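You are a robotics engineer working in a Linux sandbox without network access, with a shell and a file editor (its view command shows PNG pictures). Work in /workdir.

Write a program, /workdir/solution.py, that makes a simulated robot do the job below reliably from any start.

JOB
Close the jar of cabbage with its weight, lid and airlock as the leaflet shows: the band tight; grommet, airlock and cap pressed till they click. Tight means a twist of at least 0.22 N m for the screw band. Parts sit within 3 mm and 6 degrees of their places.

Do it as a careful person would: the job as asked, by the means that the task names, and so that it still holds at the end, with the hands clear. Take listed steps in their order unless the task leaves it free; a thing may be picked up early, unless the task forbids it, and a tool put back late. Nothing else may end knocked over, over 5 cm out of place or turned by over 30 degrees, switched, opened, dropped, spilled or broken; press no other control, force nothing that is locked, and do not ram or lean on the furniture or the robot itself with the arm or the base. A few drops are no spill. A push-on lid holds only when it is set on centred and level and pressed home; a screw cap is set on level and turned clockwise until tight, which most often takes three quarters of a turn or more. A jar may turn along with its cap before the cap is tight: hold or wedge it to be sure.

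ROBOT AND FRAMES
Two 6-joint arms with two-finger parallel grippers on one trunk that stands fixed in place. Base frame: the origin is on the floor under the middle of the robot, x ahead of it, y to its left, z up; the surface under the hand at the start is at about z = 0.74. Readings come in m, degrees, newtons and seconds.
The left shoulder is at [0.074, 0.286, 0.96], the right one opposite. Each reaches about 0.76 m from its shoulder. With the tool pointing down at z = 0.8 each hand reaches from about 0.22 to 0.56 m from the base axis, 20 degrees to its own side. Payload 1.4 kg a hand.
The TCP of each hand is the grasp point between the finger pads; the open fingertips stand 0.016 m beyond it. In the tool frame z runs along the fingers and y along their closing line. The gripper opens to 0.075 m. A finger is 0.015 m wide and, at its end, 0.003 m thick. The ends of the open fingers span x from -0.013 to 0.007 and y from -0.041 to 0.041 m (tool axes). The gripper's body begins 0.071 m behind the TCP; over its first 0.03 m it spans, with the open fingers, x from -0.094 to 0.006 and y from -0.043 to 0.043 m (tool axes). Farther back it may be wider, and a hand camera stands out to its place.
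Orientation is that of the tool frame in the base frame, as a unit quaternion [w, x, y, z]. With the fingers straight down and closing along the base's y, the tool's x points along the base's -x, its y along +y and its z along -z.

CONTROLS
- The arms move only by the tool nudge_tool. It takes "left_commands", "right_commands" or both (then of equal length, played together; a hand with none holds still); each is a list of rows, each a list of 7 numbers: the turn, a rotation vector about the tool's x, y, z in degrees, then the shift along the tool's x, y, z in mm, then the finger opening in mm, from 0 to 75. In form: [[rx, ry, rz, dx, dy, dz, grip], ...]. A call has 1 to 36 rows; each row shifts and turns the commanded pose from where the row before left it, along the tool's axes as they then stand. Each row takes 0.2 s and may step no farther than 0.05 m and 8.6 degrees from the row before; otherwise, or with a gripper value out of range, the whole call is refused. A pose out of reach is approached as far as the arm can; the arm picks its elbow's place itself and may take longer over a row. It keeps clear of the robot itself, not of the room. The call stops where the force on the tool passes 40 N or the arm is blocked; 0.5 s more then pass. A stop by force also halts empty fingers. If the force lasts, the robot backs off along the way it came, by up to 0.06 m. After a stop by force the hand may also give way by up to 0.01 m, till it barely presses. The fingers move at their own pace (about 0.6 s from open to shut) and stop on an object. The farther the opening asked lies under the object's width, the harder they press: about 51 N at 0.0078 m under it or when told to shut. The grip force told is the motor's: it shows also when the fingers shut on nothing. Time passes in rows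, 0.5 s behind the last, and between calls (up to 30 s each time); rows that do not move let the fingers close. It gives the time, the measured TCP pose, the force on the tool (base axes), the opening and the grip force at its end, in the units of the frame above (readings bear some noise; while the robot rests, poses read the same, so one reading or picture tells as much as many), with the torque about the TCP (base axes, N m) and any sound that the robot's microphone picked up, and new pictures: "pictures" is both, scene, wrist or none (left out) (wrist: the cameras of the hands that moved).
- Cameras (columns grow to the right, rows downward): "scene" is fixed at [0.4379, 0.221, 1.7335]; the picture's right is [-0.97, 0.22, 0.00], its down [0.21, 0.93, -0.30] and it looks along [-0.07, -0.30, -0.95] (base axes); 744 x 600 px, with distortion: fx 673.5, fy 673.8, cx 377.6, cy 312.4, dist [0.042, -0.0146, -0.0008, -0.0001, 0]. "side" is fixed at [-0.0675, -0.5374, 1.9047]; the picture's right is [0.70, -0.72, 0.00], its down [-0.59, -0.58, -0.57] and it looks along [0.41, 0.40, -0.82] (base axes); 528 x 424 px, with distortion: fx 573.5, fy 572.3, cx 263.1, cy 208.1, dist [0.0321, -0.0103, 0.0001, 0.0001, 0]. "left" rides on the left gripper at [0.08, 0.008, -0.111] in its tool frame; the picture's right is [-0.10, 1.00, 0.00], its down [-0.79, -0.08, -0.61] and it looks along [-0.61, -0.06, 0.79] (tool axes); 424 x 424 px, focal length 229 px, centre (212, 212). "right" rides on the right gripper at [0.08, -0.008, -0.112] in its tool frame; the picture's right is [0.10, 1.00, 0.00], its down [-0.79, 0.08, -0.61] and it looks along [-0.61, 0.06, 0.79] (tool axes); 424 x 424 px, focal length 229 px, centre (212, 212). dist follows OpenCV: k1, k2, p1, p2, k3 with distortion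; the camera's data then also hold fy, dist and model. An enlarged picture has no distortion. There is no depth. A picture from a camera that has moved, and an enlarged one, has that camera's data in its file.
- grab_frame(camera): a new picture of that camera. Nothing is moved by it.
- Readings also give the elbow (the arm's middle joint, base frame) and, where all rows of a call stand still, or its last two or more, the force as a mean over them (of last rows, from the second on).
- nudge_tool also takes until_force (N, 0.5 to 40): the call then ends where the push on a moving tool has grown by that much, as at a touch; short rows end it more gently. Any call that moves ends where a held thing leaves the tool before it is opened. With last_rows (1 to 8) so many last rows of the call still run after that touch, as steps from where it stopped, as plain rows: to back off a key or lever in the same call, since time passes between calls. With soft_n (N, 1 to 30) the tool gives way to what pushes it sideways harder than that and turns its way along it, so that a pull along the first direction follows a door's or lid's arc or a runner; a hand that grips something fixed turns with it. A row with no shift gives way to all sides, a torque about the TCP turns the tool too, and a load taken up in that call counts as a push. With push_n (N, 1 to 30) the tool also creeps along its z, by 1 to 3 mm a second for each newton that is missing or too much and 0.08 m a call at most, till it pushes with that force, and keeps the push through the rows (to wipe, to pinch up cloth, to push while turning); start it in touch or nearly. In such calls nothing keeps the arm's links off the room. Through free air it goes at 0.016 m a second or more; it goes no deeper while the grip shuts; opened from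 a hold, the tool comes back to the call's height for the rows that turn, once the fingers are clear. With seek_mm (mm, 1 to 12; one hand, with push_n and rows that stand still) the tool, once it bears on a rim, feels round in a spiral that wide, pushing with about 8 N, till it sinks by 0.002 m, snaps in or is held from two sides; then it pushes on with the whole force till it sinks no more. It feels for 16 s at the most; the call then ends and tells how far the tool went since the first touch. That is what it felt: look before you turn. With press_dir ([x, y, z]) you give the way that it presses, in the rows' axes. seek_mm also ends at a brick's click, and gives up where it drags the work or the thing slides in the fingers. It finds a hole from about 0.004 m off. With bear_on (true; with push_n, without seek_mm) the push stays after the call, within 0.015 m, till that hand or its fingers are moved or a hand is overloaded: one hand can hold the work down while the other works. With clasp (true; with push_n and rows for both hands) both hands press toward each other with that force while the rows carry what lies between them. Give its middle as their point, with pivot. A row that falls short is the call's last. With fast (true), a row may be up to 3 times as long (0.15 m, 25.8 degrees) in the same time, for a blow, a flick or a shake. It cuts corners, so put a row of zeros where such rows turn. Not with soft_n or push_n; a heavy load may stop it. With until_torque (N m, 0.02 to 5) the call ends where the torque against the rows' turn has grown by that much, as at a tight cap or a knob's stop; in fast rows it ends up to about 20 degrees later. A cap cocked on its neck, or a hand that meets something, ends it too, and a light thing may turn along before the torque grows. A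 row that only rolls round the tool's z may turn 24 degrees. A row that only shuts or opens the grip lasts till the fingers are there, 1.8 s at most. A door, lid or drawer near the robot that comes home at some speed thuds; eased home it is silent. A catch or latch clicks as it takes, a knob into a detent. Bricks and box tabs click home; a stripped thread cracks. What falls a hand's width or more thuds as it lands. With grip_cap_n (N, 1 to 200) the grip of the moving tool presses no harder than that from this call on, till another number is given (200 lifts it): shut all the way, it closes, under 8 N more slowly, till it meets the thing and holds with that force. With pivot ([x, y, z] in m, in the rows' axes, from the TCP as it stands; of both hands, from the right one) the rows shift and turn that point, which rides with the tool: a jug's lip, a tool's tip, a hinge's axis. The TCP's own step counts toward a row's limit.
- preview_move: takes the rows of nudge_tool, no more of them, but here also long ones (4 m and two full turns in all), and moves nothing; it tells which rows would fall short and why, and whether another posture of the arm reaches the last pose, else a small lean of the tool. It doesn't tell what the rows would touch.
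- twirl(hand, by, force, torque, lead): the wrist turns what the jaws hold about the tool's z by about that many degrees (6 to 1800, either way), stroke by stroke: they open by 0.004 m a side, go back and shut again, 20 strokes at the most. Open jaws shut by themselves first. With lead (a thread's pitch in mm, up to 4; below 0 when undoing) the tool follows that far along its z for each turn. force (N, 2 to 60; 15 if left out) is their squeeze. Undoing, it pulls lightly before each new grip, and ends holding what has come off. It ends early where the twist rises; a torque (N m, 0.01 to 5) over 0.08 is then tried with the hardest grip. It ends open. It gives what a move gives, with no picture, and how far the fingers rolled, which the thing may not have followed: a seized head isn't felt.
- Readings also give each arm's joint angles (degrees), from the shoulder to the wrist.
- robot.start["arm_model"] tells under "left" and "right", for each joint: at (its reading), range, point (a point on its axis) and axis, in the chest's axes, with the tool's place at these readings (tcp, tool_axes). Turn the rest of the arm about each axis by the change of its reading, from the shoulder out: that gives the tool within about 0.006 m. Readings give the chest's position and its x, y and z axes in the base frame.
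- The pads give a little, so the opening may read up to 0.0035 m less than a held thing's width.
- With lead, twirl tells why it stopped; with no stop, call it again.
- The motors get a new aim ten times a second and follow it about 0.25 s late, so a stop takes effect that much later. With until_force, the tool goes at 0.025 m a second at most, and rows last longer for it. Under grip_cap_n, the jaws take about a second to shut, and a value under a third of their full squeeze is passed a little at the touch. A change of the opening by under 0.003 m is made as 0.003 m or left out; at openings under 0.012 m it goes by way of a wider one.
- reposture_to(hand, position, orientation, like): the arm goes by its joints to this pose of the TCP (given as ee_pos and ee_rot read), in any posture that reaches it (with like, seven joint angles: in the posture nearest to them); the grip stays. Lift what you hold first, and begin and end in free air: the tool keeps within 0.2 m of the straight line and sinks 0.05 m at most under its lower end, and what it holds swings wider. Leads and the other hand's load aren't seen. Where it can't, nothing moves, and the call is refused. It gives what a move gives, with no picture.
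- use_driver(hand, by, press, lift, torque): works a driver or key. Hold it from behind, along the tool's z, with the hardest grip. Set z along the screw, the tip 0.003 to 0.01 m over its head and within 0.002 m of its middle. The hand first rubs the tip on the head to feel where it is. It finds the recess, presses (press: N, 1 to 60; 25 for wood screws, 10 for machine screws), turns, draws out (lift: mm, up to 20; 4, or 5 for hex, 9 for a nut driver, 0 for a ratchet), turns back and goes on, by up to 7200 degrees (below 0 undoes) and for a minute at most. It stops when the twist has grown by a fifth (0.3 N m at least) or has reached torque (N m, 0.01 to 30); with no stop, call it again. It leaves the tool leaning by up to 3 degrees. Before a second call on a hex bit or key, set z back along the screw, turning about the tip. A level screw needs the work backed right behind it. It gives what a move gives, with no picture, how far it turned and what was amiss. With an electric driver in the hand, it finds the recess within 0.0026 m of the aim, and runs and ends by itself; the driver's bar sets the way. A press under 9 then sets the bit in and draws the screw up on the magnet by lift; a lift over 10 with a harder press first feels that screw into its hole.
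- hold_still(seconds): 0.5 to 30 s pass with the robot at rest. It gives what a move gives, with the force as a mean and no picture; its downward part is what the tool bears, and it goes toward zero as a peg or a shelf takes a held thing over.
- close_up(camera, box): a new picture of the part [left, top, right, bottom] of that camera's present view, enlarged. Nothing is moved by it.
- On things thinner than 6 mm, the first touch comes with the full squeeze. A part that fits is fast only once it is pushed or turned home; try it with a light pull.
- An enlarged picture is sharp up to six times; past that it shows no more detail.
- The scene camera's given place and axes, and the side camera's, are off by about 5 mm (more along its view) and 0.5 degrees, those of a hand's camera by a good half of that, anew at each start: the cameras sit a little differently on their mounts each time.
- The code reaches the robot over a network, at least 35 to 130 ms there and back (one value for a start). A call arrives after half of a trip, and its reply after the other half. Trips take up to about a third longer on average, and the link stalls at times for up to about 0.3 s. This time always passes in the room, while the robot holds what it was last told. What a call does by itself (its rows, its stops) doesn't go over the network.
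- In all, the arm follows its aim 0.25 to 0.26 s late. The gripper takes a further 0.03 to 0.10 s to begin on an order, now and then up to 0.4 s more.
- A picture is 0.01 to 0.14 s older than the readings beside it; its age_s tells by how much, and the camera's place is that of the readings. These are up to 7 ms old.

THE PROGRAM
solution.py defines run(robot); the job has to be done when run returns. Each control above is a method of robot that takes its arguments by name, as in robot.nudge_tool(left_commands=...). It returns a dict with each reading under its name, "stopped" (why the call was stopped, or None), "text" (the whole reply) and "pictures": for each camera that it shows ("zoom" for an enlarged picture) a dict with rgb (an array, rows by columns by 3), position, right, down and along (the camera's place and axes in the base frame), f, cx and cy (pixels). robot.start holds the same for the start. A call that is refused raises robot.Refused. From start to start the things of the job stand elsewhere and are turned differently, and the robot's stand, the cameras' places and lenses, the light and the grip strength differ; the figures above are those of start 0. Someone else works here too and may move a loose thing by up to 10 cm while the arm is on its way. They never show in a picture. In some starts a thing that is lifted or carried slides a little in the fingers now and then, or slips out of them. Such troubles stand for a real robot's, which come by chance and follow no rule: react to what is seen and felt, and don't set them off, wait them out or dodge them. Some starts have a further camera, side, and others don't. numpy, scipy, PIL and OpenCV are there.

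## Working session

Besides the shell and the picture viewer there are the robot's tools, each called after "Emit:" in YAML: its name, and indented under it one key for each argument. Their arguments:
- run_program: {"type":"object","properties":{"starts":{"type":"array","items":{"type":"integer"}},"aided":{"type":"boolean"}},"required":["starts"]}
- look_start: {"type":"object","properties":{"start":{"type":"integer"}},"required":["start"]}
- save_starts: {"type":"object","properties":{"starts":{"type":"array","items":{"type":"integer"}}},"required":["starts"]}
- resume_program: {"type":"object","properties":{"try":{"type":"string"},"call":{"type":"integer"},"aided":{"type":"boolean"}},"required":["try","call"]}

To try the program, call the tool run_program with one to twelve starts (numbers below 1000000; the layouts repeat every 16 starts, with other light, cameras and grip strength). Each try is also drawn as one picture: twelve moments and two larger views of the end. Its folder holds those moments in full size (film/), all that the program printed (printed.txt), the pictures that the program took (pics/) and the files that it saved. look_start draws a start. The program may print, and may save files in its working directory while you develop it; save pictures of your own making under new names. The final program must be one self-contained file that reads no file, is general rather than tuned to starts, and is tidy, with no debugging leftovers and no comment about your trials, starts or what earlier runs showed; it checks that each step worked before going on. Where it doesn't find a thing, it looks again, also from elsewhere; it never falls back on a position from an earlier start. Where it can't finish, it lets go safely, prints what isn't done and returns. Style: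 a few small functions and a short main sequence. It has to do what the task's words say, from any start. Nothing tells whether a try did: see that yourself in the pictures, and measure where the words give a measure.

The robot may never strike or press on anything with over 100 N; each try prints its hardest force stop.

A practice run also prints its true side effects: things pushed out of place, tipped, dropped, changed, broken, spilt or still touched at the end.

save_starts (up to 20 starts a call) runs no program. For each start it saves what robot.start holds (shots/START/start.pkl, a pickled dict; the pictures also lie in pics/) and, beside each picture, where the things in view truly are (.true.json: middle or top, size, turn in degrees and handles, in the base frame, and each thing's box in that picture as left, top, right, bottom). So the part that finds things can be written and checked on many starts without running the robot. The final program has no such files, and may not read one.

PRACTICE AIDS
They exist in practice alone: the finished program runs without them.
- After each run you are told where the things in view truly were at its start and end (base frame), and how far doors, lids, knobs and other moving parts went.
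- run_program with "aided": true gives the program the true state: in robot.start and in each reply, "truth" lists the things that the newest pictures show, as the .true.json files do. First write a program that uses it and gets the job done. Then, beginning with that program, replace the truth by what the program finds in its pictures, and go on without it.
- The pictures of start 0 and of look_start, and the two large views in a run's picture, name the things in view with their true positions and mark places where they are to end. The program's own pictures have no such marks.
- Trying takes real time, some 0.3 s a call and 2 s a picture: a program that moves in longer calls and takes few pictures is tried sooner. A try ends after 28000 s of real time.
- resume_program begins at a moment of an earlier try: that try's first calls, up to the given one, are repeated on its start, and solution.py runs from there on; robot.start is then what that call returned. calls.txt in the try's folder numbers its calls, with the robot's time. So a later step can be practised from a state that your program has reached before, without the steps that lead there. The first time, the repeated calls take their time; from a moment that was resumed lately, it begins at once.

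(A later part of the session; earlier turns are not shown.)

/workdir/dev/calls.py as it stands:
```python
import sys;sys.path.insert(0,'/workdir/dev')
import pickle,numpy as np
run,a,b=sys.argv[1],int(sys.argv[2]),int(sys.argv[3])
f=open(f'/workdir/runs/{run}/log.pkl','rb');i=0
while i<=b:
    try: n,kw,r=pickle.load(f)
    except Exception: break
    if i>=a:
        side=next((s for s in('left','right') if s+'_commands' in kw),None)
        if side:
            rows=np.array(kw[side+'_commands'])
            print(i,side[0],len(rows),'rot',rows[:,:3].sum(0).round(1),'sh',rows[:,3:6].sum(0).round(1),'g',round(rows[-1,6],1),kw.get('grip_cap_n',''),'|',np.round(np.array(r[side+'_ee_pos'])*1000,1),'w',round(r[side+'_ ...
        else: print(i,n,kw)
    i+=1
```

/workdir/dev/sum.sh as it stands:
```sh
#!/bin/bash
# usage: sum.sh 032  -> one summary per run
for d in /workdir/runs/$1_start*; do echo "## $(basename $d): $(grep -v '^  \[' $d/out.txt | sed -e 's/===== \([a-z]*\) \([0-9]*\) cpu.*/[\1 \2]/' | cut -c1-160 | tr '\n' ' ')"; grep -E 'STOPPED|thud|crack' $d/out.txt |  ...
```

Emit:
run_program:
  starts: [159,160,161,162,163,164,165,166,167,168,169,170]
  aided: true

```text
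start 159: the program ran to its end; ended at 1502 s after 987 calls; force stops 0; side effects: none; picture: runs/062_start159/film.png
truly, at the start (base frame, m): fermenting jar middle [0.426, -0.081, 0.821], turned -82.0 degrees; clay weight middle [0.476, 0.055, 0.761], turned 19.0 degrees; sealing ring middle [0.44, 0.172, 0.762], turned -78.0 degrees; pierced lid middle [0.347, 0.063, 0.766], turned 138.0 degrees; float bell middle [0.263, -0.205, 0.756], turned -144.0 degrees; screw band middle [0.31, 0.21, 0.761], turned -141.0 degrees; rubber grommet middle [0.312, -0.229, 0.758], turned -82.0 degrees; airlock body middle [0.394, -0.29, 0.781], turned -82.0 degrees; airlock cap middle [0.331, -0.284, 0.764], turned -29.0 degrees; airlock board middle [0.353, -0.26, 0.749], turned -82.0 degrees; lid board middle [0.42, 0.146, 0.749], turned -78.0 degrees
truly, at the end (base frame, m): fermenting jar middle [0.426, -0.08, 0.821], turned -87.0 degrees; clay weight middle [0.425, -0.08, 0.888], turned -66.0 degrees; sealing ring middle [0.426, -0.08, 0.901], turned -127.0 degrees; pierced lid middle [0.427, -0.08, 0.909], turned 102.0 degrees; float bell middle [0.426, -0.08, 0.955], turned 163.0 degrees; screw band middle [0.426, -0.08, 0.9], turned 0.0 degrees; rubber grommet middle [0.427, -0.08, 0.918], turned -107.0 degrees; airlock body middle [0.427, -0.08, 0.949], turned -57.0 degrees; airlock cap middle [0.427, -0.08, 0.984], turned -41.0 degrees

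start 160: the program ran to its end; ended at 1260 s after 664 calls; force stops 0; side effects: none; picture: runs/062_start160/film.png
truly, at the start (base frame, m): fermenting jar middle [0.416, -0.057, 0.821], turned -108.0 degrees; clay weight middle [0.484, 0.08, 0.768], turned -101.0 degrees; sealing ring middle [0.527, 0.19, 0.762], turned 180.0 degrees; pierced lid middle [0.34, 0.094, 0.761], turned 22.0 degrees; float bell middle [0.511, -0.32, 0.756], turned -43.0 degrees; screw band middle [0.383, 0.229, 0.763], turned -133.0 degrees; rubber grommet middle [0.512, -0.262, 0.748], turned -57.0 degrees; airlock body middle [0.459, -0.158, 0.757], turned 87.0 degrees; airlock cap middle [0.352, -0.287, 0.758], turned -79.0 degrees; airlock board middle [0.43, -0.26, 0.749], turned -90.0 degrees; lid board middle [0.448, 0.134, 0.749], turned -101.0 degrees
truly, at the end (base frame, m): fermenting jar middle [0.416, -0.057, 0.821], turned -108.0 degrees; clay weight middle [0.416, -0.057, 0.888], turned -126.0 degrees; sealing ring middle [0.447, 0.009, 0.744], turned 147.0 degrees; pierced lid middle [0.328, 0.097, 0.753], turned 8.0 degrees; float bell middle [0.511, -0.32, 0.756], turned -43.0 degrees; screw band middle [0.383, 0.231, 0.763], turned -132.0 degrees; rubber grommet middle [0.512, -0.262, 0.748], turned -57.0 degrees; airlock body middle [0.459, -0.158, 0.757], turned 87.0 degrees; airlock cap middle [0.352, -0.287, 0.758], turned -79.0 degrees

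start 161: the program ran to its end; ended at 1597 s after 1019 calls; force stops 0; side effects: none; picture: runs/062_start161/film.png
truly, at the start (base frame, m): fermenting jar middle [0.504, -0.053, 0.821], turned 105.0 degrees; clay weight middle [0.495, 0.127, 0.768], turned 137.0 degrees; sealing ring middle [0.544, 0.21, 0.762], turned -87.0 degrees; pierced lid middle [0.394, 0.104, 0.753], turned 167.0 degrees; float bell middle [0.483, -0.145, 0.774], turned 42.0 degrees; screw band middle [0.437, 0.228, 0.768], turned -44.0 degrees; rubber grommet middle [0.389, -0.178, 0.75], turned -91.0 degrees; airlock body middle [0.571, -0.247, 0.757], turned 3.0 degrees; airlock cap middle [0.444, -0.246, 0.764], turned -90.0 degrees; airlock board middle [0.48, -0.21, 0.749], turned -90.0 degrees; lid board middle [0.5, 0.162, 0.749], turned -87.0 degrees
truly, at the end (base frame, m): fermenting jar middle [0.505, -0.052, 0.821], turned 96.0 degrees; clay weight middle [0.506, -0.052, 0.888], turned 117.0 degrees; sealing ring middle [0.505, -0.052, 0.901], turned -120.0 degrees; pierced lid middle [0.505, -0.052, 0.909], turned 129.0 degrees; float bell middle [0.506, -0.051, 0.955], turned 69.0 degrees; screw band middle [0.505, -0.052, 0.9], turned 98.0 degrees; rubber grommet middle [0.505, -0.052, 0.918], turned 52.0 degrees; airlock body middle [0.505, -0.052, 0.949], turned -150.0 degrees; airlock cap middle [0.505, -0.052, 0.984], turned -68.0 degrees

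start 162: the program ran to its end; ended at 1579 s after 987 calls; force stops 0; side effects: none; picture: runs/062_start162/film.png
truly, at the start (base frame, m): fermenting jar middle [0.453, -0.108, 0.821], turned -89.0 degrees; clay weight middle [0.51, 0.065, 0.768], turned -31.0 degrees; sealing ring middle [0.483, 0.199, 0.762], turned -89.0 degrees; pierced lid middle [0.411, 0.071, 0.766], turned 32.0 degrees; float bell middle [0.423, -0.174, 0.751], turned 180.0 degrees; screw band middle [0.376, 0.155, 0.768], turned 89.0 degrees; rubber grommet middle [0.349, -0.221, 0.748], turned 137.0 degrees; airlock body middle [0.505, -0.376, 0.757], turned -99.0 degrees; airlock cap middle [0.366, -0.327, 0.757], turned 32.0 degrees; airlock board middle [0.43, -0.26, 0.749], turned -90.0 degrees; lid board middle [0.438, 0.152, 0.749], turned -89.0 degrees
truly, at the end (base frame, m): fermenting jar middle [0.456, -0.106, 0.821], turned -102.0 degrees; clay weight middle [0.456, -0.107, 0.888], turned -54.0 degrees; sealing ring middle [0.455, -0.106, 0.901], turned -137.0 degrees; pierced lid middle [0.456, -0.106, 0.909], turned -5.0 degrees; float bell middle [0.456, -0.106, 0.955], turned 145.0 degrees; screw band middle [0.456, -0.105, 0.9], turned -137.0 degrees; rubber grommet middle [0.456, -0.106, 0.918], turned 164.0 degrees; airlock body middle [0.456, -0.106, 0.949], turned -171.0 degrees; airlock cap middle [0.456, -0.106, 0.984], turned -175.0 degrees

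start 163: the program ran to its end; ended at 2920 s after 1813 calls; force stops 0; side effects: none; picture: runs/062_start163/film.png
truly, at the start (base frame, m): fermenting jar middle [0.417, -0.059, 0.821], turned 156.0 degrees; clay weight middle [0.401, 0.056, 0.768], turned -164.0 degrees; sealing ring middle [0.425, 0.173, 0.762], turned -88.0 degrees; pierced lid middle [0.336, 0.078, 0.766], turned -88.0 degrees; float bell middle [0.511, -0.255, 0.756], turned -114.0 degrees; screw band middle [0.309, 0.223, 0.762], turned 56.0 degrees; rubber grommet middle [0.412, -0.177, 0.748], turned 91.0 degrees; airlock body middle [0.535, -0.396, 0.757], turned 15.0 degrees; airlock cap middle [0.355, -0.312, 0.759], turned -153.0 degrees; airlock board middle [0.43, -0.26, 0.749], turned -90.0 degrees; lid board middle [0.381, 0.126, 0.749], turned -88.0 degrees
truly, at the end (base frame, m): fermenting jar middle [0.415, -0.058, 0.821], turned 147.0 degrees; clay weight middle [0.415, -0.059, 0.888], turned 173.0 degrees; sealing ring middle [0.416, -0.058, 0.901], turned -121.0 degrees; pierced lid middle [0.416, -0.058, 0.909], turned -111.0 degrees; float bell middle [0.415, -0.057, 0.955], turned -78.0 degrees; screw band middle [0.415, -0.058, 0.9], turned 113.0 degrees; rubber grommet middle [0.416, -0.058, 0.918], turned -25.0 degrees; airlock body middle [0.416, -0.058, 0.949], turned 140.0 degrees; airlock cap middle [0.44, -0.377, 0.746], turned -97.0 degrees

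start 164: the program ran to its end; ended at 2806 s after 1403 calls; force stops 0; side effects: none; picture: runs/062_start164/film.png
truly, at the start (base frame, m): fermenting jar middle [0.478, -0.079, 0.821], turned -3.0 degrees; clay weight middle [0.532, 0.103, 0.768], turned -52.0 degrees; sealing ring middle [0.512, 0.196, 0.762], turned 101.0 degrees; pierced lid middle [0.454, 0.036, 0.766], turned -65.0 degrees; float bell middle [0.512, -0.275, 0.774], turned -86.0 degrees; screw band middle [0.414, 0.114, 0.768], turned 180.0 degrees; rubber grommet middle [0.412, -0.223, 0.758], turned -88.0 degrees; airlock body middle [0.411, -0.382, 0.757], turned -111.0 degrees; airlock cap middle [0.332, -0.279, 0.746], turned -163.0 degrees; airlock board middle [0.449, -0.258, 0.749], turned -88.0 degrees; lid board middle [0.49, 0.128, 0.749], turned -72.0 degrees
truly, at the end (base frame, m): fermenting jar middle [0.477, -0.079, 0.821], turned -9.0 degrees; clay weight middle [0.478, -0.079, 0.888], turned -71.0 degrees; sealing ring middle [0.477, -0.079, 0.901], turned 71.0 degrees; pierced lid middle [0.478, -0.078, 0.909], turned -87.0 degrees; float bell middle [0.478, -0.078, 0.955], turned -60.0 degrees; screw band middle [0.477, -0.079, 0.9], turned -23.0 degrees; rubber grommet middle [0.478, -0.078, 0.918], turned -83.0 degrees; airlock body middle [0.478, -0.078, 0.949], turned -159.0 degrees; airlock cap middle [0.08, -0.186, 0.052], turned 4.0 degrees

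start 165: the program ran to its end; ended at 1493 s after 1037 calls; force stops 0; side effects: none; picture: runs/062_start165/film.png
truly, at the start (base frame, m): fermenting jar middle [0.402, -0.076, 0.821], turned -90.0 degrees; clay weight middle [0.439, 0.07, 0.768], turned -146.0 degrees; sealing ring middle [0.495, 0.211, 0.759], turned 119.0 degrees; pierced lid middle [0.351, 0.115, 0.766], turned -9.0 degrees; float bell middle [0.417, -0.177, 0.756], turned -102.0 degrees; screw band middle [0.388, 0.182, 0.768], turned -101.0 degrees; rubber grommet middle [0.376, -0.223, 0.758], turned -92.0 degrees; airlock body middle [0.318, -0.214, 0.757], turned -171.0 degrees; airlock cap middle [0.38, -0.336, 0.759], turned 109.0 degrees; airlock board middle [0.411, -0.26, 0.749], turned -92.0 degrees; lid board middle [0.425, 0.128, 0.749], turned -101.0 degrees
truly, at the end (base frame, m): fermenting jar middle [0.398, -0.084, 0.821], turned -122.0 degrees; clay weight middle [0.397, -0.084, 0.888], turned 171.0 degrees; sealing ring middle [0.398, -0.083, 0.901], turned -24.0 degrees; pierced lid middle [0.398, -0.083, 0.909], turned -63.0 degrees; float bell middle [0.397, -0.083, 0.955], turned -89.0 degrees; screw band middle [0.398, -0.084, 0.9], turned 16.0 degrees; rubber grommet middle [0.398, -0.083, 0.918], turned -71.0 degrees; airlock body middle [0.398, -0.083, 0.949], turned -154.0 degrees; airlock cap middle [0.398, -0.083, 0.984], turned -149.0 degrees

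start 166: the program ran to its end; ended at 1700 s after 1192 calls; force stops 0; side effects: none; picture: runs/062_start166/film.png
truly, at the start (base frame, m): fermenting jar middle [0.479, -0.064, 0.821], turned -13.0 degrees; clay weight middle [0.53, 0.143, 0.768], turned -139.0 degrees; sealing ring middle [0.531, 0.245, 0.762], turned -130.0 degrees; pierced lid middle [0.442, 0.046, 0.753], turned -100.0 degrees; float bell middle [0.318, -0.264, 0.751], turned -91.0 degrees; screw band middle [0.391, 0.146, 0.763], turned -151.0 degrees; rubber grommet middle [0.515, -0.238, 0.749], turned 107.0 degrees; airlock body middle [0.422, -0.399, 0.757], turned 7.0 degrees; airlock cap middle [0.416, -0.338, 0.758], turned 0.0 degrees; airlock board middle [0.43, -0.26, 0.749], turned -90.0 degrees; lid board middle [0.492, 0.163, 0.749], turned -82.0 degrees
truly, at the end (base frame, m): fermenting jar middle [0.48, -0.061, 0.821], turned -24.0 degrees; clay weight middle [0.48, -0.06, 0.888], turned -161.0 degrees; sealing ring middle [0.48, -0.061, 0.901], turned 180.0 degrees; pierced lid middle [0.48, -0.061, 0.909], turned -82.0 degrees; float bell middle [0.479, -0.06, 0.955], turned 31.0 degrees; screw band middle [0.48, -0.061, 0.9], turned -7.0 degrees; rubber grommet middle [0.48, -0.061, 0.918], turned 147.0 degrees; airlock body middle [0.48, -0.061, 0.949], turned -171.0 degrees; airlock cap middle [0.48, -0.061, 0.984], turned 85.0 degrees

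start 167: the program ran to its end; ended at 1901 s after 1174 calls; force stops 0; side effects: none; picture: runs/062_start167/film.png
truly, at the start (base frame, m): fermenting jar middle [0.401, 0.013, 0.821], turned -57.0 degrees; clay weight middle [0.476, 0.182, 0.768], turned 29.0 degrees; sealing ring middle [0.46, 0.324, 0.762], turned 63.0 degrees; pierced lid middle [0.342, 0.145, 0.753], turned 109.0 degrees; float bell middle [0.437, -0.055, 0.751], turned -174.0 degrees; screw band middle [0.307, 0.344, 0.761], turned -21.0 degrees; rubber grommet middle [0.271, -0.116, 0.748], turned 88.0 degrees; airlock body middle [0.492, -0.294, 0.757], turned 124.0 degrees; airlock cap middle [0.416, -0.144, 0.764], turned 63.0 degrees; airlock board middle [0.38, -0.16, 0.749], turned -90.0 degrees; lid board middle [0.402, 0.257, 0.749], turned -87.0 degrees
truly, at the end (base frame, m): fermenting jar middle [0.403, 0.017, 0.821], turned -68.0 degrees; clay weight middle [0.402, 0.016, 0.888], turned -5.0 degrees; sealing ring middle [0.403, 0.017, 0.901], turned 16.0 degrees; pierced lid middle [0.403, 0.017, 0.909], turned 108.0 degrees; float bell middle [0.403, 0.017, 0.955], turned 23.0 degrees; screw band middle [0.403, 0.017, 0.9], turned 23.0 degrees; rubber grommet middle [0.403, 0.017, 0.918], turned 117.0 degrees; airlock body middle [0.403, 0.017, 0.949], turned 96.0 degrees; airlock cap middle [0.403, 0.017, 0.984], turned 87.0 degrees

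start 168: the program ran to its end; ended at 1749 s after 1165 calls; force stops 0; side effects: none; picture: runs/062_start168/film.png
truly, at the start (base frame, m): fermenting jar middle [0.528, -0.033, 0.821], turned -158.0 degrees; clay weight middle [0.62, 0.16, 0.761], turned -74.0 degrees; sealing ring middle [0.545, 0.216, 0.762], turned -118.0 degrees; pierced lid middle [0.446, 0.14, 0.766], turned 117.0 degrees; float bell middle [0.438, -0.164, 0.774], turned -83.0 degrees; screw band middle [0.52, 0.331, 0.763], turned 61.0 degrees; rubber grommet middle [0.404, -0.177, 0.758], turned -83.0 degrees; airlock body middle [0.581, -0.172, 0.757], turned 96.0 degrees; airlock cap middle [0.422, -0.265, 0.764], turned 84.0 degrees; airlock board middle [0.444, -0.209, 0.749], turned -83.0 degrees; lid board middle [0.504, 0.214, 0.749], turned -63.0 degrees
truly, at the end (base frame, m): fermenting jar middle [0.529, -0.033, 0.821], turned -162.0 degrees; clay weight middle [0.529, -0.032, 0.888], turned -84.0 degrees; sealing ring middle [0.53, -0.034, 0.901], turned -144.0 degrees; pierced lid middle [0.53, -0.033, 0.909], turned 102.0 degrees; float bell middle [0.528, -0.035, 0.955], turned -69.0 degrees; screw band middle [0.529, -0.033, 0.9], turned 140.0 degrees; rubber grommet middle [0.53, -0.033, 0.918], turned -73.0 degrees; airlock body middle [0.53, -0.033, 0.949], turned 117.0 degrees; airlock cap middle [0.53, -0.033, 0.984], turned 111.0 degrees

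start 169: the program ran to its end; ended at 1490 s after 1041 calls; force stops 0; side effects: none; picture: runs/062_start169/film.png
truly, at the start (base frame, m): fermenting jar middle [0.407, -0.085, 0.821], turned 157.0 degrees; clay weight middle [0.447, 0.1, 0.768], turned 89.0 degrees; sealing ring middle [0.397, 0.184, 0.762], turned -112.0 degrees; pierced lid middle [0.298, 0.109, 0.766], turned -134.0 degrees; float bell middle [0.347, -0.3, 0.756], turned 10.0 degrees; screw band middle [0.272, 0.216, 0.761], turned -24.0 degrees; rubber grommet middle [0.362, -0.18, 0.748], turned 105.0 degrees; airlock body middle [0.543, -0.265, 0.757], turned 129.0 degrees; airlock cap middle [0.419, -0.305, 0.764], turned 151.0 degrees; airlock board middle [0.43, -0.26, 0.749], turned -90.0 degrees; lid board middle [0.376, 0.147, 0.749], turned -78.0 degrees
truly, at the end (base frame, m): fermenting jar middle [0.407, -0.085, 0.821], turned 148.0 degrees; clay weight middle [0.406, -0.086, 0.888], turned 55.0 degrees; sealing ring middle [0.407, -0.085, 0.901], turned -147.0 degrees; pierced lid middle [0.407, -0.085, 0.909], turned -167.0 degrees; float bell middle [0.408, -0.083, 0.955], turned 72.0 degrees; screw band middle [0.407, -0.085, 0.9], turned 50.0 degrees; rubber grommet middle [0.407, -0.085, 0.918], turned 38.0 degrees; airlock body middle [0.407, -0.085, 0.949], turned -167.0 degrees; airlock cap middle [0.407, -0.085, 0.984], turned 175.0 degrees
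truly, parts that move: pizza box right side turns from 90 (shut) to 0 (open) degrees: 0 at the start, 0 to 0 on the way, 0 at the end; pizza box right lid wing turns from 90 (shut) to 0 (open) degrees: 0 at the start, 0 to 0 on the way, 0 at the end

start 170: the program ran to its end; ended at 1478 s after 938 calls; force stops 0; side effects: none; picture: runs/062_start170/film.png
truly, at the start (base frame, m): fermenting jar middle [0.491, 0.033, 0.821], turned 24.0 degrees; clay weight middle [0.485, 0.172, 0.768], turned -84.0 degrees; sealing ring middle [0.454, 0.286, 0.762], turned -164.0 degrees; pierced lid middle [0.393, 0.163, 0.766], turned -84.0 degrees; float bell middle [0.434, -0.144, 0.774], turned 45.0 degrees; screw band middle [0.384, 0.254, 0.768], turned -84.0 degrees; rubber grommet middle [0.394, -0.124, 0.758], turned -90.0 degrees; airlock body middle [0.493, -0.259, 0.757], turned -99.0 degrees; airlock cap middle [0.372, -0.19, 0.764], turned 33.0 degrees; airlock board middle [0.43, -0.16, 0.749], turned -90.0 degrees; lid board middle [0.434, 0.213, 0.749], turned -84.0 degrees
truly, at the end (base frame, m): fermenting jar middle [0.493, 0.034, 0.821], turned 18.0 degrees; clay weight middle [0.493, 0.034, 0.888], turned -102.0 degrees; sealing ring middle [0.493, 0.035, 0.901], turned 165.0 degrees; pierced lid middle [0.492, 0.034, 0.909], turned -91.0 degrees; float bell middle [0.492, 0.034, 0.955], turned 68.0 degrees; screw band middle [0.493, 0.034, 0.9], turned 71.0 degrees; rubber grommet middle [0.492, 0.034, 0.918], turned -62.0 degrees; airlock body middle [0.492, 0.034, 0.949], turned -153.0 degrees; airlock cap middle [0.492, 0.034, 0.984], turned 55.0 degrees
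```

```bash
cd /workdir; dev/sum.sh 062 | cut -c1-700
```

```text
## 062_start159: [weight 39] [ring 182] ring: the fingers did not get the ring [lid 262] [band 338] [grommet 558] [body 659] [bell 774] [cap 875] the jar is closed calls 987 cpu 234 
## 062_start160: [weight 48] [ring 103] ring: the ring is not where it was ring: the right arm was stopped: stopped in row 11 (right hand): the held thing left the tool; the commanded pose is now the measured one ring: the ring is not seen on the jar ring: the fingers did not get the ring ring: the fingers did not get the ring ring: the fingers did not get the ring ring: the fingers did not get the ring ring: the fingers did not get the ring ring: the fingers did not get the ring ring: the fingers did not get the ring ring: the fingers did not get the ring ring: the fingers did not get the ring ring: the fingers did not get the ring ring: the fingers did not get the ring ring: the fingers di
  [154] STOPPED: stopped in row 11 (right hand): the held thing left the tool; the commanded pose is now the measured one thud
## 062_start161: [weight 42] [ring 140] [lid 203] [band 288] [grommet 525] [body 647] [bell 800] [cap 902] the jar is closed calls 1019 cpu 280 
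## 062_start162: [weight 47] [ring 105] [lid 175] [band 252] [grommet 490] [body 620] [bell 756] [cap 882] the jar is closed calls 987 cpu 278 
## 062_start163: [weight 49] [ring 121] [lid 205] [band 258] [grommet 467] grommet: the grommet does not go in [body 684] [bell 817] [cap 922] the cap could not be put in place; not done: cap calls 1813 cpu 1266 
## 062_start164: [weight 44] [ring 120] [lid 275] [band 361] [grommet 610] [body 716] [bell 822] [cap 890] cap: the cap is not where it was cap: the left arm was stopped: stopped in row 7 (left hand): the held thing left the tool; the commanded pose is now the measured one cap: the cap is not seen on the jar cap: the cap was not found cap: the cap is not seen on the jar cap: the cap was not found cap: the cap is not seen on the jar cap: the cap was not found cap: the cap is not seen on the jar cap: the cap was not found cap: the cap is not seen on the jar cap: the cap was not found cap: the cap is not seen on the jar cap: the cap was not found cap: the cap is not seen on the jar cap: the cap
  [938] STOPPED: stopped in row 7 (left hand): the held thing left the tool; the commanded pose is now the measured one thud, thud, thud
## 062_start165: [weight 44] [ring 101] [lid 159] [band 223] [grommet 466] [body 606] [bell 746] [cap 916] the jar is closed calls 1037 cpu 286 
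## 062_start166: [weight 43] [ring 117] [lid 172] [band 240] [grommet 450] [body 684] [bell 919] [cap 1066] the jar is closed calls 1192 cpu 300 
  [481] STOPPED: stopped in row 1 (right hand): the held thing left the tool; the commanded pose is now the measured one 
## 062_start167: [weight 54] [ring 116] [lid 167] [band 232] [grommet 454] grommet: the fingers did not get the grommet grommet: the fingers did not get the grommet [body 641] [bell 803] bell: the left arm was stopped: stopped in row 5 (left hand): the held thing left the tool; the commanded pose is now the measured one bell: the bell is not seen on the jar [cap 1047] the jar is closed calls 1174 cpu 360 
  [905] STOPPED: stopped in row 5 (left hand): the held thing left the tool; the commanded pose is now the measured one 
## 062_start168: [weight 40] [ring 116] [lid 196] [band 276] [grommet 502] [body 631] [bell 910] [cap 1032] the jar is closed calls 1165 cpu 281 
## 062_start169: [weight 43] [ring 113] [lid 200] [band 262] [grommet 488] [body 695] [bell 843] [cap 939] the jar is closed calls 1041 cpu 247 
## 062_start170: [weight 42] [ring 129] [lid 180] [band 248] [grommet 469] [body 606] [bell 738] [cap 829] the jar is closed calls 938 cpu 260 
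```

```bash
cd /workdir && sed -n '/===== ring/,$p' runs/062_start160/out.txt | grep -v 'register\|measure' | cut -c1-170 | head -42; echo; sed -n '/===== cap/,$p' runs/062_start163/out.txt | grep -v 'register\|measure\|jar 0\|recognise' | cut -c1-190 | head -42
```

```text
===== ring 103 cpu 44
  [107] jar 0.48 [ 0.14 -0.02] [0.416, -0.057, 0.821] -108.0 0
  [113] recognise ring 2 sh 0.86 ev 5.5 riv 2.3 t0 [0.51 0.18]
  [113] located ring [110.5 245.5  18.2] t0 TRUE [111. 247.  18.] t0
  [113] plan left lean 24 w 7.0 [ -7.21 -21.47  16.23] value 1.56 None
ring: the ring is not where it was
  [121] jar 0.49 [-0.04 -0.02] [0.416, -0.057, 0.821] -108.0 0
  [127] recognise ring 2 sh 0.13 ev -1.1 riv -1.6 t90 [0.54 0.17]
  [131] recognise ring 1 sh 0.81 ev 2.7 riv 1.8 t0 [0.45 0.14]
  [135] recognise ring 2 sh 0.85 ev 5.5 riv 2.3 t0 [0.45 0.14]
  [135] located ring [ 46.9 195.9  18.6] t0 TRUE [ 47. 197.  18.] t0
  [135] plan right lean 30 w 7.0 [-21.19   8.3   16.14] value 1.45 None
  [141] aim ring 0.86 [ 47.  195.9  18.4] t0 TRUE [ 47. 197.  18.] t0
  [153] took ring width 6.4 39.8
  [159] jar 0.49 [0.12 0.22] [0.416, -0.057, 0.821] -108.0 0
ring: the ring is not seen on the jar
  [172] recognise ring 1 sh 0.71 ev 2.1 riv 1.2 t0 [0.41 0.01]
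  [177] recognise ring 2 sh 0.81 ev 4.6 riv 1.5 t0 [0.41 0.01]
  [177] located ring [10.2 75.3  0.8] t0 TRUE [11. 76. -0.] t0
  [177] plan left lean 42 w 52.0 [ 0.61  5.77 15.18] value -2.15 (array([0.4 , 0.12, 0.76]), array([0., 0., 1.]))
  [180] aim ring 0.8 [11.2 76.5  0.6] t0 TRUE [11. 76. -0.] t0
ring: the fingers did not get the ring
  [196] jar 0.5 [-0.03 -0.08] [0.416, -0.057, 0.821] -108.0 0
  [202] recognise ring 2 sh 0.85 ev 4.8 riv 1.4 t0 [0.41 0.01]
  [202] located ring [11.8 72.7  0.6] t0 TRUE [13. 73. -0.] t0
  [202] plan left lean 42 w 52.0 [ 0.61  5.77 15.18] value -3.25 (array([0.4 , 0.12, 0.76]), array([0., 0., 1.]))
  [205] aim ring 0.7 [13.  74.3  1.1] t0 TRUE [13. 73. -0.] t0
ring: the fingers did not get the ring
  [223] jar 0.51 [-0.09 -0.03] [0.416, -0.057, 0.821] -108.0 0
  [229] recognise ring 2 sh 0.86 ev 4.9 riv 1.3 t0 [0.42 0.01]
  [229] located ring [13.7 72.4  0.8] t0 TRUE [15. 73. -0.] t0
  [229] plan left lean 42 w 52.0 [ 2.21  6.79 15.16] value -4.33 None
  [232] aim ring 0.7 [15.2 73.7  0.7] t0 TRUE [15. 73. -0.] t0
ring: the fingers did not get the ring
  [251] jar 0.49 [0.15 0.01] [0.416, -0.057, 0.821] -108.0 0
  [257] recognise ring 2 sh 0.86 ev 4.8 riv 1.3 t0 [0.42 0.01]
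  [257] located ring [16.3 71.6  0.8] t0 TRUE [18. 72. -0.] t0
  [257] plan left lean 42 w 52.0 [ 2.21  6.79 15.16] value -4.88 None
  [260] aim ring 0.75 [17.6 72.8  0.8] t0 TRUE [18. 72. -0.] t0
ring: the fingers did not get the ring
  [276] jar 0.51 [-0.19 -0.03] [0.416, -0.057, 0.821] -108.0 0
  [282] recognise ring 2 sh 0.86 ev 4.8 riv 1.3 t0 [0.42 0.01]

===== cap 922 cpu 228
  [934] located cap [ -60.4 -252.2   13.1] t50 TRUE [ -62. -254.   13.] t50
  [934] plan right lean -72 w 41.0 [ 3.12 -0.66  7.84] value 0.85 (array([ 0.4 , -0.4 ,  0.76]), array([0., 1., 0.]))
  [937] aim cap 0.83 [ -60.7 -253.4   10.6] t50 TRUE [ -62. -254.   13.] t50
  [948] took cap width 40.3 14.2
  [964] lowered, left 1.3 [ 0.5  0.2  1.3 -0.3 -0.   0.1]
  [977] located cap [ -21.9 -319.5   -0.1] t180 TRUE [ -23. -321.   -0.] t180
  [977] NO PLAN
  [977] pressing right lean 18 most 10
  [980] aim cap 0.82 [ -23.  -322.8   -0.8] t179 TRUE [ -23. -321.   -0.] t180
  [999] lowered, left 10.8 [-0.1  0.4 10.8 -0.1 -0.   0.1]
  [1021] located cap [  12.1 -320.1   -0.3] t180 TRUE [  11. -322.   -0.] t180
  [1021] NO PLAN
  [1021] pressing right lean 18 most 10
  [1025] aim cap 0.81 [  11.2 -323.1   -1.1] t179 TRUE [  11. -322.   -0.] t180
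  [1039] lowered, left 10.3 [-0.1  1.1 10.3 -0.   0.1  0.4]
  [1063] located cap [  42.8 -320.9   -0.5] t180 TRUE [  41. -322.   -0.] t180
  [1063] NO PLAN
  [1063] pressing right lean 18 most 10
  [1067] aim cap 0.81 [  42.3 -323.9   -0.8] t179 TRUE [  41. -322.   -0.] t180
  [1090] lowered, left 10.2 [ 0.4  0.6 10.2  0.   0.1 -0. ]
  [1108] located cap [  72.8 -321.3   -0.4] t180 TRUE [  71. -323.   -0.] t180
  [1108] NO PLAN
  [1108] pressing right lean 18 most 10
  [1112] aim cap 0.82 [  72.2 -324.2   -1. ] t179 TRUE [  71. -323.   -0.] t180
  [1125] lowered, left 9.5 [-0.8 -0.3  9.5 -0.1  0.3  0. ]
  [1150] located cap [  42.9 -319.1   -0.4] t180 TRUE [  41. -321.   -0.] t180
  [1150] NO PLAN
  [1150] pressing right lean 18 most 10
  [1154] aim cap 0.81 [  42.8 -322.3   -1. ] t179 TRUE [  41. -321.   -0.] t180
  [1167] lowered, left 9.8 [-0.6 -0.2  9.8 -0.2  0.4  0.1]
  [1188] located cap [  76.1 -318.9   -0.5] t180 TRUE [  75. -321.   -0.] t180
  [1188] NO PLAN
  [1188] pressing right lean 18 most 10
  [1192] aim cap 0.82 [  75.9 -322.3   -0.9] t179 TRUE [  75. -321.   -0.] t180
  [1212] lowered, left 9.4 [-1.4 -0.8  9.4  0.2  0.8 -0.1]
  [1237] located cap [  46.  -318.    -0.3] t180 TRUE [  45. -320.   -0.] t180
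  [1237] NO PLAN
  [1237] pressing right lean 18 most 10
  [1241] aim cap 0.82 [  45.8 -321.1   -0.8] t179 TRUE [  45. -320.   -0.] t180
  [1260] lowered, left 9.7 [ 0.9  0.7  9.7  0.  -0.4 -0. ]
  [1284] located cap [  74.3 -318.4   -0.3] t180 TRUE [  73. -320.   -0.] t180
```

```bash
cd /workdir && sed -n '/===== cap/,$p' runs/062_start164/out.txt | grep -v 'register\|measure' | cut -c1-190 | head -24; python3 dev/calls.py 062_start164 930 940 | cut -c1-230
```

```text
===== cap 890 cpu 200
  [895] jar 0.66 [ 0.17 -0.05] [0.477, -0.079, 0.821] -9.0 0
  [900] recognise cap 2 sh 0.79 ev 4.7 riv 2.5 t180 [ 0.32 -0.27]
  [900] located cap [-146.3 -200.1    0.3] t180 TRUE [-145. -200.   -0.] t180
  [900] plan left lean -132 w 41.0 [  3.17   9.75 -11.34] value -0.68 (array([0.42, 0.16, 0.78]), array([ 0., -1.,  0.]))
cap: the cap is not where it was
  [911] jar 0.66 [ 0.01 -0.01] [0.477, -0.079, 0.821] -9.0 0
  [916] recognise cap 2 sh 0.75 ev 4.6 riv 2.5 t180 [ 0.32 -0.27]
  [916] located cap [-146.3 -200.1    0.4] t180 TRUE [-145. -200.   -0.] t180
  [916] plan left lean -132 w 41.0 [ -1.07  10.2  -11.34] value -0.99 (array([0.42, 0.16, 0.78]), array([ 0., -1.,  0.]))
  [921] aim cap 0.67 [-146.7 -210.3    2.8] t178 TRUE [-145. -200.   -0.] t180
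  [936] took cap width 39.8 11.4
  [942] jar 0.67 [0.   0.01] [0.477, -0.079, 0.821] -9.0 0
cap: the cap is not seen on the jar
cap: the cap was not found
  [968] jar 0.66 [-0. -0.] [0.477, -0.079, 0.821] -9.0 0
cap: the cap is not seen on the jar
cap: the cap was not found
  [994] jar 0.67 [ 0.   -0.01] [0.477, -0.079, 0.821] -9.0 0
cap: the cap is not seen on the jar
cap: the cap was not found
  [1020] jar 0.66 [-0.02  0.03] [0.477, -0.079, 0.821] -9.0 0
cap: the cap is not seen on the jar
cap: the cap was not found
930 l 1 rot [ 0.1  0.2 -0. ] sh [ 1.5 -1.1  0.6] g 55.0  | [ 333.8 -284.4  764. ] w 55.4 0.1 [-0.3, 3.2, 1.8]  
931 l 1 rot [0.1 0.2 0. ] sh [ 1.1 -0.7  0.4] g 55.0  | [ 333.7 -284.5  763.7] w 55.4 0.1 [-2.0, 2.3, 1.0]  
932 l 1 rot [ 0.  -0.1  0.1] sh [ 0.9 -0.5  0.3] g 55.0  | [ 333.9 -284.5  763.7] w 55.4 0.0 [-2.0, 3.0, 1.2]  
933 l 1 rot [ 0.1 -0.1  0.1] sh [ 0.9 -0.7  0.3] g 55.0  | [ 334.1 -285.1  764. ] w 55.4 0.8 [0.9, -0.3, 2.6]  
934 l 1 rot [-0. -0. -0.] sh [0. 0. 0.] g 36.0 15 | [ 333.3 -285.1  763.8] w 39.8 11.5 [0.8, -1.1, 2.3]  
935 l 2 rot [-0. -0. -0.] sh [0. 0. 0.] g 36.0  | [ 333.3 -285.2  763.8] w 39.8 12.1 [0.5, -0.3, 2.6]  
936 l 6 rot [ 0.  0. -0.] sh [-30.4   1.1 -26. ] g 36.0  | [ 327.8 -277.8  778.2] w 39.8 11.4 [1.8, -2.2, -2.1]  
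937 l 36 rot [-24.6  25.7 -86.1] sh [ -18.1   36.3 -346. ] g 36.0  | [ 310.1   35.5 1018.7] w 39.5 9.7 [0.4, -1.4, 1.8]  
938 l 17 rot [  3.9  22.4 -96.9] sh [-225.6   67.7   91.3] g 36.0  | [379.9  74.3 932.6] w 37.8 0.1 [1.2, 0.0, 0.1] stopped in row 7 (left hand): the held thing left the tool; the comman thud, thud, thud
939 l 1 rot [-0.  0.  0.] sh [0. 0. 0.] g 36.0  | [379.9  74.3 932.7] w 37.8 0.0 [-0.3, 0.0, -0.6]  
940 r 1 rot [-0.4  0.5 -0.7] sh [-0.9  1.1  3.6] g 36.0  | [ 108.1 -564.4 1083.6] w 36.4 0.1 [-0.6, 0.8, 0.1]  
```

```bash
cd /workdir && cat > dev/slips.py <<'E'
import glob,re,sys,collections
rows=[]
for d in sorted(glob.glob('runs/04[17]_*')+glob.glob('runs/05[06]_*')+glob.glob('runs/06[2-9]_*')+glob.glob('runs/07*')):
    try: L=open(d+'/out.txt').read().split('\n')
    except: continue
    plan=None;cur=None
    for l in L:
        m=re.search(r'plan (\w+) lean (-?\d+) w ([\d.]+) .*value (\S+) (.)',l)
        if m: plan=m.groups()
        m=re.search(r'\[(\d+)\] took (\w+) width ([\d.]+) ([\d.]+)',l)
        if m: cur=dict(run=d[5:],n=int(m[1]),part=m[2],w=float(m[3]),f=float(m[4]),plan=plan,slip=None);rows.append(cur)
        m=re.search(r'\[(\d+)\] STOPPED.*row (\d+).*left the tool.*measured one(.*)',l)
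        if m and cur and cur['slip'] is None: cur['slip']=(int(m[1])-cur['n'],int(m[2]),m[3])
for r in rows:
    if r['slip']: print(r['run'],r['n'],r['part'],r['w'],r['f'],r['plan'],r['slip'])
import numpy as np
g=collections.defaultdict(list)
for r in rows: g[r['part'],r['plan'][2],abs(int(r['plan'][1]))>90].append(r)
for k,v in sorted(g.items()): print(k,len(v),sum(bool(r['slip']) for r in v),np.percentile([r['w'] for r in v],[0,10,50,90,100]).round(1),np.percentile([r['f'] for r in v],[0,10,50,90,100]).round(1))
E
python3 dev/slips.py
```

```text
041_start102 199 ring 6.5 46.1 ('left', '36', '7.0', '1.43', 'N') (1, 8, ' ')
041_start102 421 band 59.1 22.1 ('right', '18', '60.0', '2.4', 'N') (229, 1, ' ')
041_start104 307 ring 5.9 18.9 ('left', '36', '7.0', '1.42', 'N') (50, 12, ' thud, thud')
041_start109 279 band 58.7 21.1 ('right', '30', '60.0', '2.35', 'N') (201, 1, ' ')
041_start110 685 body 32.7 13.9 ('right', '30', '34.0', '2.51', 'N') (84, 2, ' thud')
041_start97 542 grommet 16.2 4.3 ('left', '-48', '21.0', '0.44', '(') (11, 1, ' ')
041_start98 202 ring 5.7 16.4 ('left', '36', '7.0', '1.43', 'N') (1, 15, ' thud')
047_start113 197 ring 5.9 17.4 ('right', '48', '7.0', '1.31', 'N') (1, 27, ' ')
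047_start113 523 band 58.4 20.6 ('left', '36', '60.0', '2.26', 'N') (233, 1, ' ')
047_start113 795 grommet 16.1 6.0 ('right', '60', '21.0', '1.13', 'N') (210, 6, ' ')
047_start116 912 cap 39.8 13.9 ('left', '78', '41.0', '1.5', 'N') (1, 7, ' ')
050_start125 539 band 58.7 25.8 ('right', '36', '60.0', '2.03', 'N') (220, 1, ' ')
050_start126 287 band 58.6 20.8 ('right', '48', '60.0', '2.0', 'N') (234, 2, ' ')
050_start127 607 grommet 16.4 4.7 ('right', '18', '21.0', '1.84', 'N') (56, 1, ' ')
056_start150 669 body 30.4 0.1 ('right', '66', '34.0', '1.79', 'N') (1, 2, ' ')
056_start151 463 grommet 12.9 10.7 ('right', '144', '14.0', '-0.75', '(') (1, 6, ' ')
056_start154 677 body 32.8 12.4 ('right', '90', '34.0', '1.31', 'N') (8, 19, ' thud')
062_start160 153 ring 6.4 39.8 ('right', '30', '7.0', '1.45', 'N') (1, 11, ' thud')
062_start164 936 cap 39.8 11.4 ('left', '-132', '41.0', '-0.99', '(') (2, 7, ' thud, thud, thud')
062_start166 263 band 58.9 22.7 ('right', '18', '60.0', '2.34', 'N') (218, 1, ' ')
062_start167 861 bell 21.1 11.0 ('left', '60', '22.0', '1.07', '(') (44, 5, ' ')
('band', '60.0', False) 57 6 [58.1 58.4 58.7 58.9 59.2] [19.3 20.8 22.  25.7 26.9]
('bell', '22.0', False) 66 1 [20.2 20.5 20.9 21.2 21.4] [ 6.4  8.6 12.  13.6 14.1]
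('bell', '22.0', True) 8 0 [20.5 20.5 21.  21.3 21.3] [ 8.5 10.3 12.1 13.  13.3]
('body', '34.0', False) 71 3 [30.4 32.5 33.2 33.6 33.7] [ 0.1 11.4 14.  16.  17.2]
('body', '34.0', True) 8 0 [32.5 32.6 32.8 33.5 33.6] [10.5 11.6 14.4 15.6 17.2]
('body', '9.0', False) 2 0 [7.4 7.4 7.6 7.7 7.7] [17.9 19.6 26.4 33.1 34.8]
('cap', '41.0', False) 56 1 [39.4 39.8 40.  40.3 40.6] [ 9.3 11.6 13.8 15.6 16.9]
('cap', '41.0', True) 5 1 [39.3 39.4 39.7 40.1 40.3] [11.4 11.6 13.6 14.7 14.7]
('grommet', '14.0', False) 2 0 [13.1 13.2 13.4 13.6 13.7] [10.2 10.3 10.8 11.4 11.5]
('grommet', '14.0', True) 7 1 [10.2 11.6 13.3 13.7 14.1] [ 5.1  7.7 10.2 10.6 10.7]
('grommet', '21.0', False) 60 3 [15.1 15.2 15.6 16.1 16.6] [3.7 4.4 5.2 6.2 7.3]
('grommet', '21.0', True) 2 0 [15.6 15.7 16.1 16.5 16.6] [4.  4.1 4.6 5.  5.1]
('lid', '25.0', False) 57 0 [22.8 23.  23.8 24.  24.1] [19.9 20.7 22.2 26.1 27. ]
('ring', '7.0', False) 63 5 [5.6 5.7 6.1 7.5 8.2] [ 9.1 15.1 17.8 45.1 49.8]
('weight', '14.0', False) 63 0 [12.2 12.6 12.8 13.  13.1] [17.6 21.9 23.5 25.  26.2]
```

```bash
cd /workdir && for a in "041_start102 196 200" "041_start98 199 203" "047_start113 194 198" "062_start160 149 154" "047_start116 909 913" "041_start104 355 357" "062_start167 903 905" "056_start154 683 685"; do echo "# $a"; python3 dev/calls.py $a | cut -c1-165; done
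```

```text
# 041_start102 196 200
196 l 1 rot [0.1 0.2 0.2] sh [1.2 0.1 0. ] g 17.0  | [522.7 223.2 780.5] w 16.9 0.0 [-0.8, -0.6, 0.2]  
197 l 1 rot [ 0.  0. -0.] sh [0. 0. 0.] g 2.0 15 | [523.8 223.6 780.7] w 6.5 46.9 [-2.1, 0.2, 0.7]  
198 l 2 rot [ 0.  0. -0.] sh [0. 0. 0.] g 2.0  | [523.8 223.6 780.7] w 6.5 46.3 [-0.6, 0.3, 1.3]  
199 l 6 rot [-0. -0. -0.] sh [-23.7   1.7 -32.2] g 2.0  | [519.3 224.2 808.9] w 6.5 46.1 [-0.1, -0.1, -1.0]  
200 l 18 rot [20.9 -1.4 29.3] sh [-179.2 -279.8  -36.5] g 2.0  | [520.3 115.2 867.1] w 1.3 0.0 [0.5, -0.5, -0.5] stopped in row 8 (left hand): the held thing left th
# 041_start98 199 203
199 l 1 rot [ 0.  -0.6 -0.2] sh [-1.3  1.   0.2] g 17.0  | [475.3 175.  783.2] w 17.5 0.4 [0.1, -0.5, -0.2]  
200 l 1 rot [ 0. -0. -0.] sh [0. 0. 0.] g 2.0 15 | [475.5 175.5 783.3] w 5.7 16.3 [-0.7, -0.7, 1.0]  
201 l 2 rot [ 0. -0. -0.] sh [0. 0. 0.] g 2.0  | [475.5 175.5 783.3] w 5.7 16.4 [-0.4, -1.1, 0.1]  
202 l 6 rot [ 0.  0. -0.] sh [-24.1  -1.5 -32.1] g 2.0  | [471.3 177.8 815.1] w 5.7 16.4 [-1.0, 0.9, -1.0]  
203 l 18 rot [22.1  1.  28.8] sh [-165.6 -283.9  -12.2] g 2.0  | [442.2 -38.1 965.4] w 2.5 0.1 [-0.3, -0.3, 1.4] stopped in row 15 (left hand): the held thing left t
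# 047_start113 194 198
194 r 1 rot [-0. -0.  0.] sh [0. 0. 3.] g 17.0  | [531.5 136.8 785.1] w 16.8 0.1 [-3.4, -2.8, -0.1]  
195 r 1 rot [-0. -0. -0.] sh [ 0.  0. -0.] g 2.0 15 | [533.6 136.4 785.3] w 5.9 17.0 [0.8, -0.4, 0.5]  
196 r 2 rot [-0. -0. -0.] sh [ 0.  0. -0.] g 2.0  | [533.6 136.4 785.2] w 5.9 17.1 [-0.1, -0.5, 0.9]  
197 r 6 rot [-0. -0.  0.] sh [-29.5   2.3 -27.1] g 2.0  | [529.4 131.8 805.4] w 5.9 17.4 [2.3, 1.6, -0.8]  
198 r 27 rot [ 8.5 -1.5  8. ] sh [   2.9  -90.9 -194.7] g 2.0  | [484.4 -32.6 946.1] w 2.8 0.1 [0.3, -0.1, 1.4] stopped in row 27 (right hand): the held thing left t
# 062_start160 149 154
149 r 1 rot [-0.1  0.  -0.1] sh [-1.2  0.3 -2.1] g 17.0  | [437.6 145.8 776.9] w 17.4 0.1 [-1.0, -1.0, 1.5]  
150 r 1 rot [-0.1 -0.  -0.1] sh [-1.1 -0.4 -1.7] g 17.0  | [438.  145.8 779.4] w 17.4 0.1 [1.6, 1.5, 0.3]  
151 r 1 rot [ 0. -0.  0.] sh [ 0. -0. -0.] g 2.0 15 | [438.4 146.6 781.3] w 6.4 39.7 [0.3, -0.5, 0.7]  
152 r 2 rot [ 0. -0.  0.] sh [ 0. -0. -0.] g 2.0  | [438.4 146.6 781.4] w 6.4 40.4 [0.4, -1.4, 0.5]  
153 r 6 rot [-0. -0. -0.] sh [-17.8   2.7 -35.8] g 2.0  | [435.8 143.  806.8] w 6.4 39.8 [0.9, 1.5, -1.0]  
154 r 15 rot [11.4 -2.1 21.1] sh [  72.9 -118.8 -176.6] g 2.0  | [414.4  43.9 950.3] w 1.2 0.1 [0.4, 0.4, 0.0] stopped in row 11 (right hand): the held thing left th
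# 047_start116 909 913
909 l 1 rot [-0. -0.  0.] sh [0. 0. 3.] g 55.0  | [434.4 145.9 787.1] w 55.0 0.0 [-1.1, 0.2, 0.3]  
910 l 1 rot [-0.  0.  0.] sh [ 0. -0.  0.] g 36.0 15 | [432.6 146.4 785. ] w 39.8 14.1 [-1.5, 0.8, 0.9]  
911 l 2 rot [-0.  0.  0.] sh [ 0. -0.  0.] g 36.0  | [432.6 146.4 785. ] w 39.8 14.4 [-1.8, 0.9, 1.6]  
912 l 6 rot [ 0.  0. -0.] sh [  7.7  -4.3 -38.8] g 36.0  | [429.8 148.6 813.5] w 39.8 13.9 [2.0, -1.0, -1.4]  
913 l 36 rot [-37.8 -75.3 -62.8] sh [-130.7   20.4 -231.6] g 36.0  | [448.7 114.7 899.6] w 37.3 0.0 [-0.4, -0.5, -0.2] stopped in row 7 (left hand): the held thing l
# 041_start104 355 357
355 close_up {'camera': 'scene', 'box': [227, 164, 394, 331]}
356 close_up {'camera': 'scene', 'box': [0, 0, 744, 600]}
357 l 29 rot [ 39.2 -27.4 105.4] sh [-353.5 -286.9  240.4] g 2.0  | [457.2 295.9 998.6] w 2.7 0.0 [0.7, 1.0, 1.0] stopped in row 12 (left hand): the held thing left 
# 062_start167 903 905
903 l 1 rot [ 0.  0. -0.] sh [0. 0. 0.] g 17.0 10 | [376.4 222.1 793.9] w 20.8 14.0 [-1.0, 0.2, -0.3]  
904 l 2 rot [ 0.  0. -0.] sh [0. 0. 0.] g 17.0  | [376.5 222.1 793.9] w 20.8 13.2 [-0.1, -0.7, -0.5]  
905 l 5 rot [ 0.  0. -0.] sh [-15.4   0.9 -36.8] g 17.0  | [374.  223.  829.9] w 17.2 0.0 [0.7, -0.9, -0.8] stopped in row 5 (left hand): the held thing left the too
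# 056_start154 683 685
683 close_up {'camera': 'scene', 'box': [314, 190, 449, 326]}
684 close_up {'camera': 'scene', 'box': [0, 0, 744, 600]}
685 r 31 rot [-83.  -60.5 -59.1] sh [-161.6  454.   272.4] g 29.0  | [ 549.7 -173.4 1003.3] w 30.4 0.1 [-0.3, 0.1, 0.0] stopped in row 19 (right hand): the held thin
```

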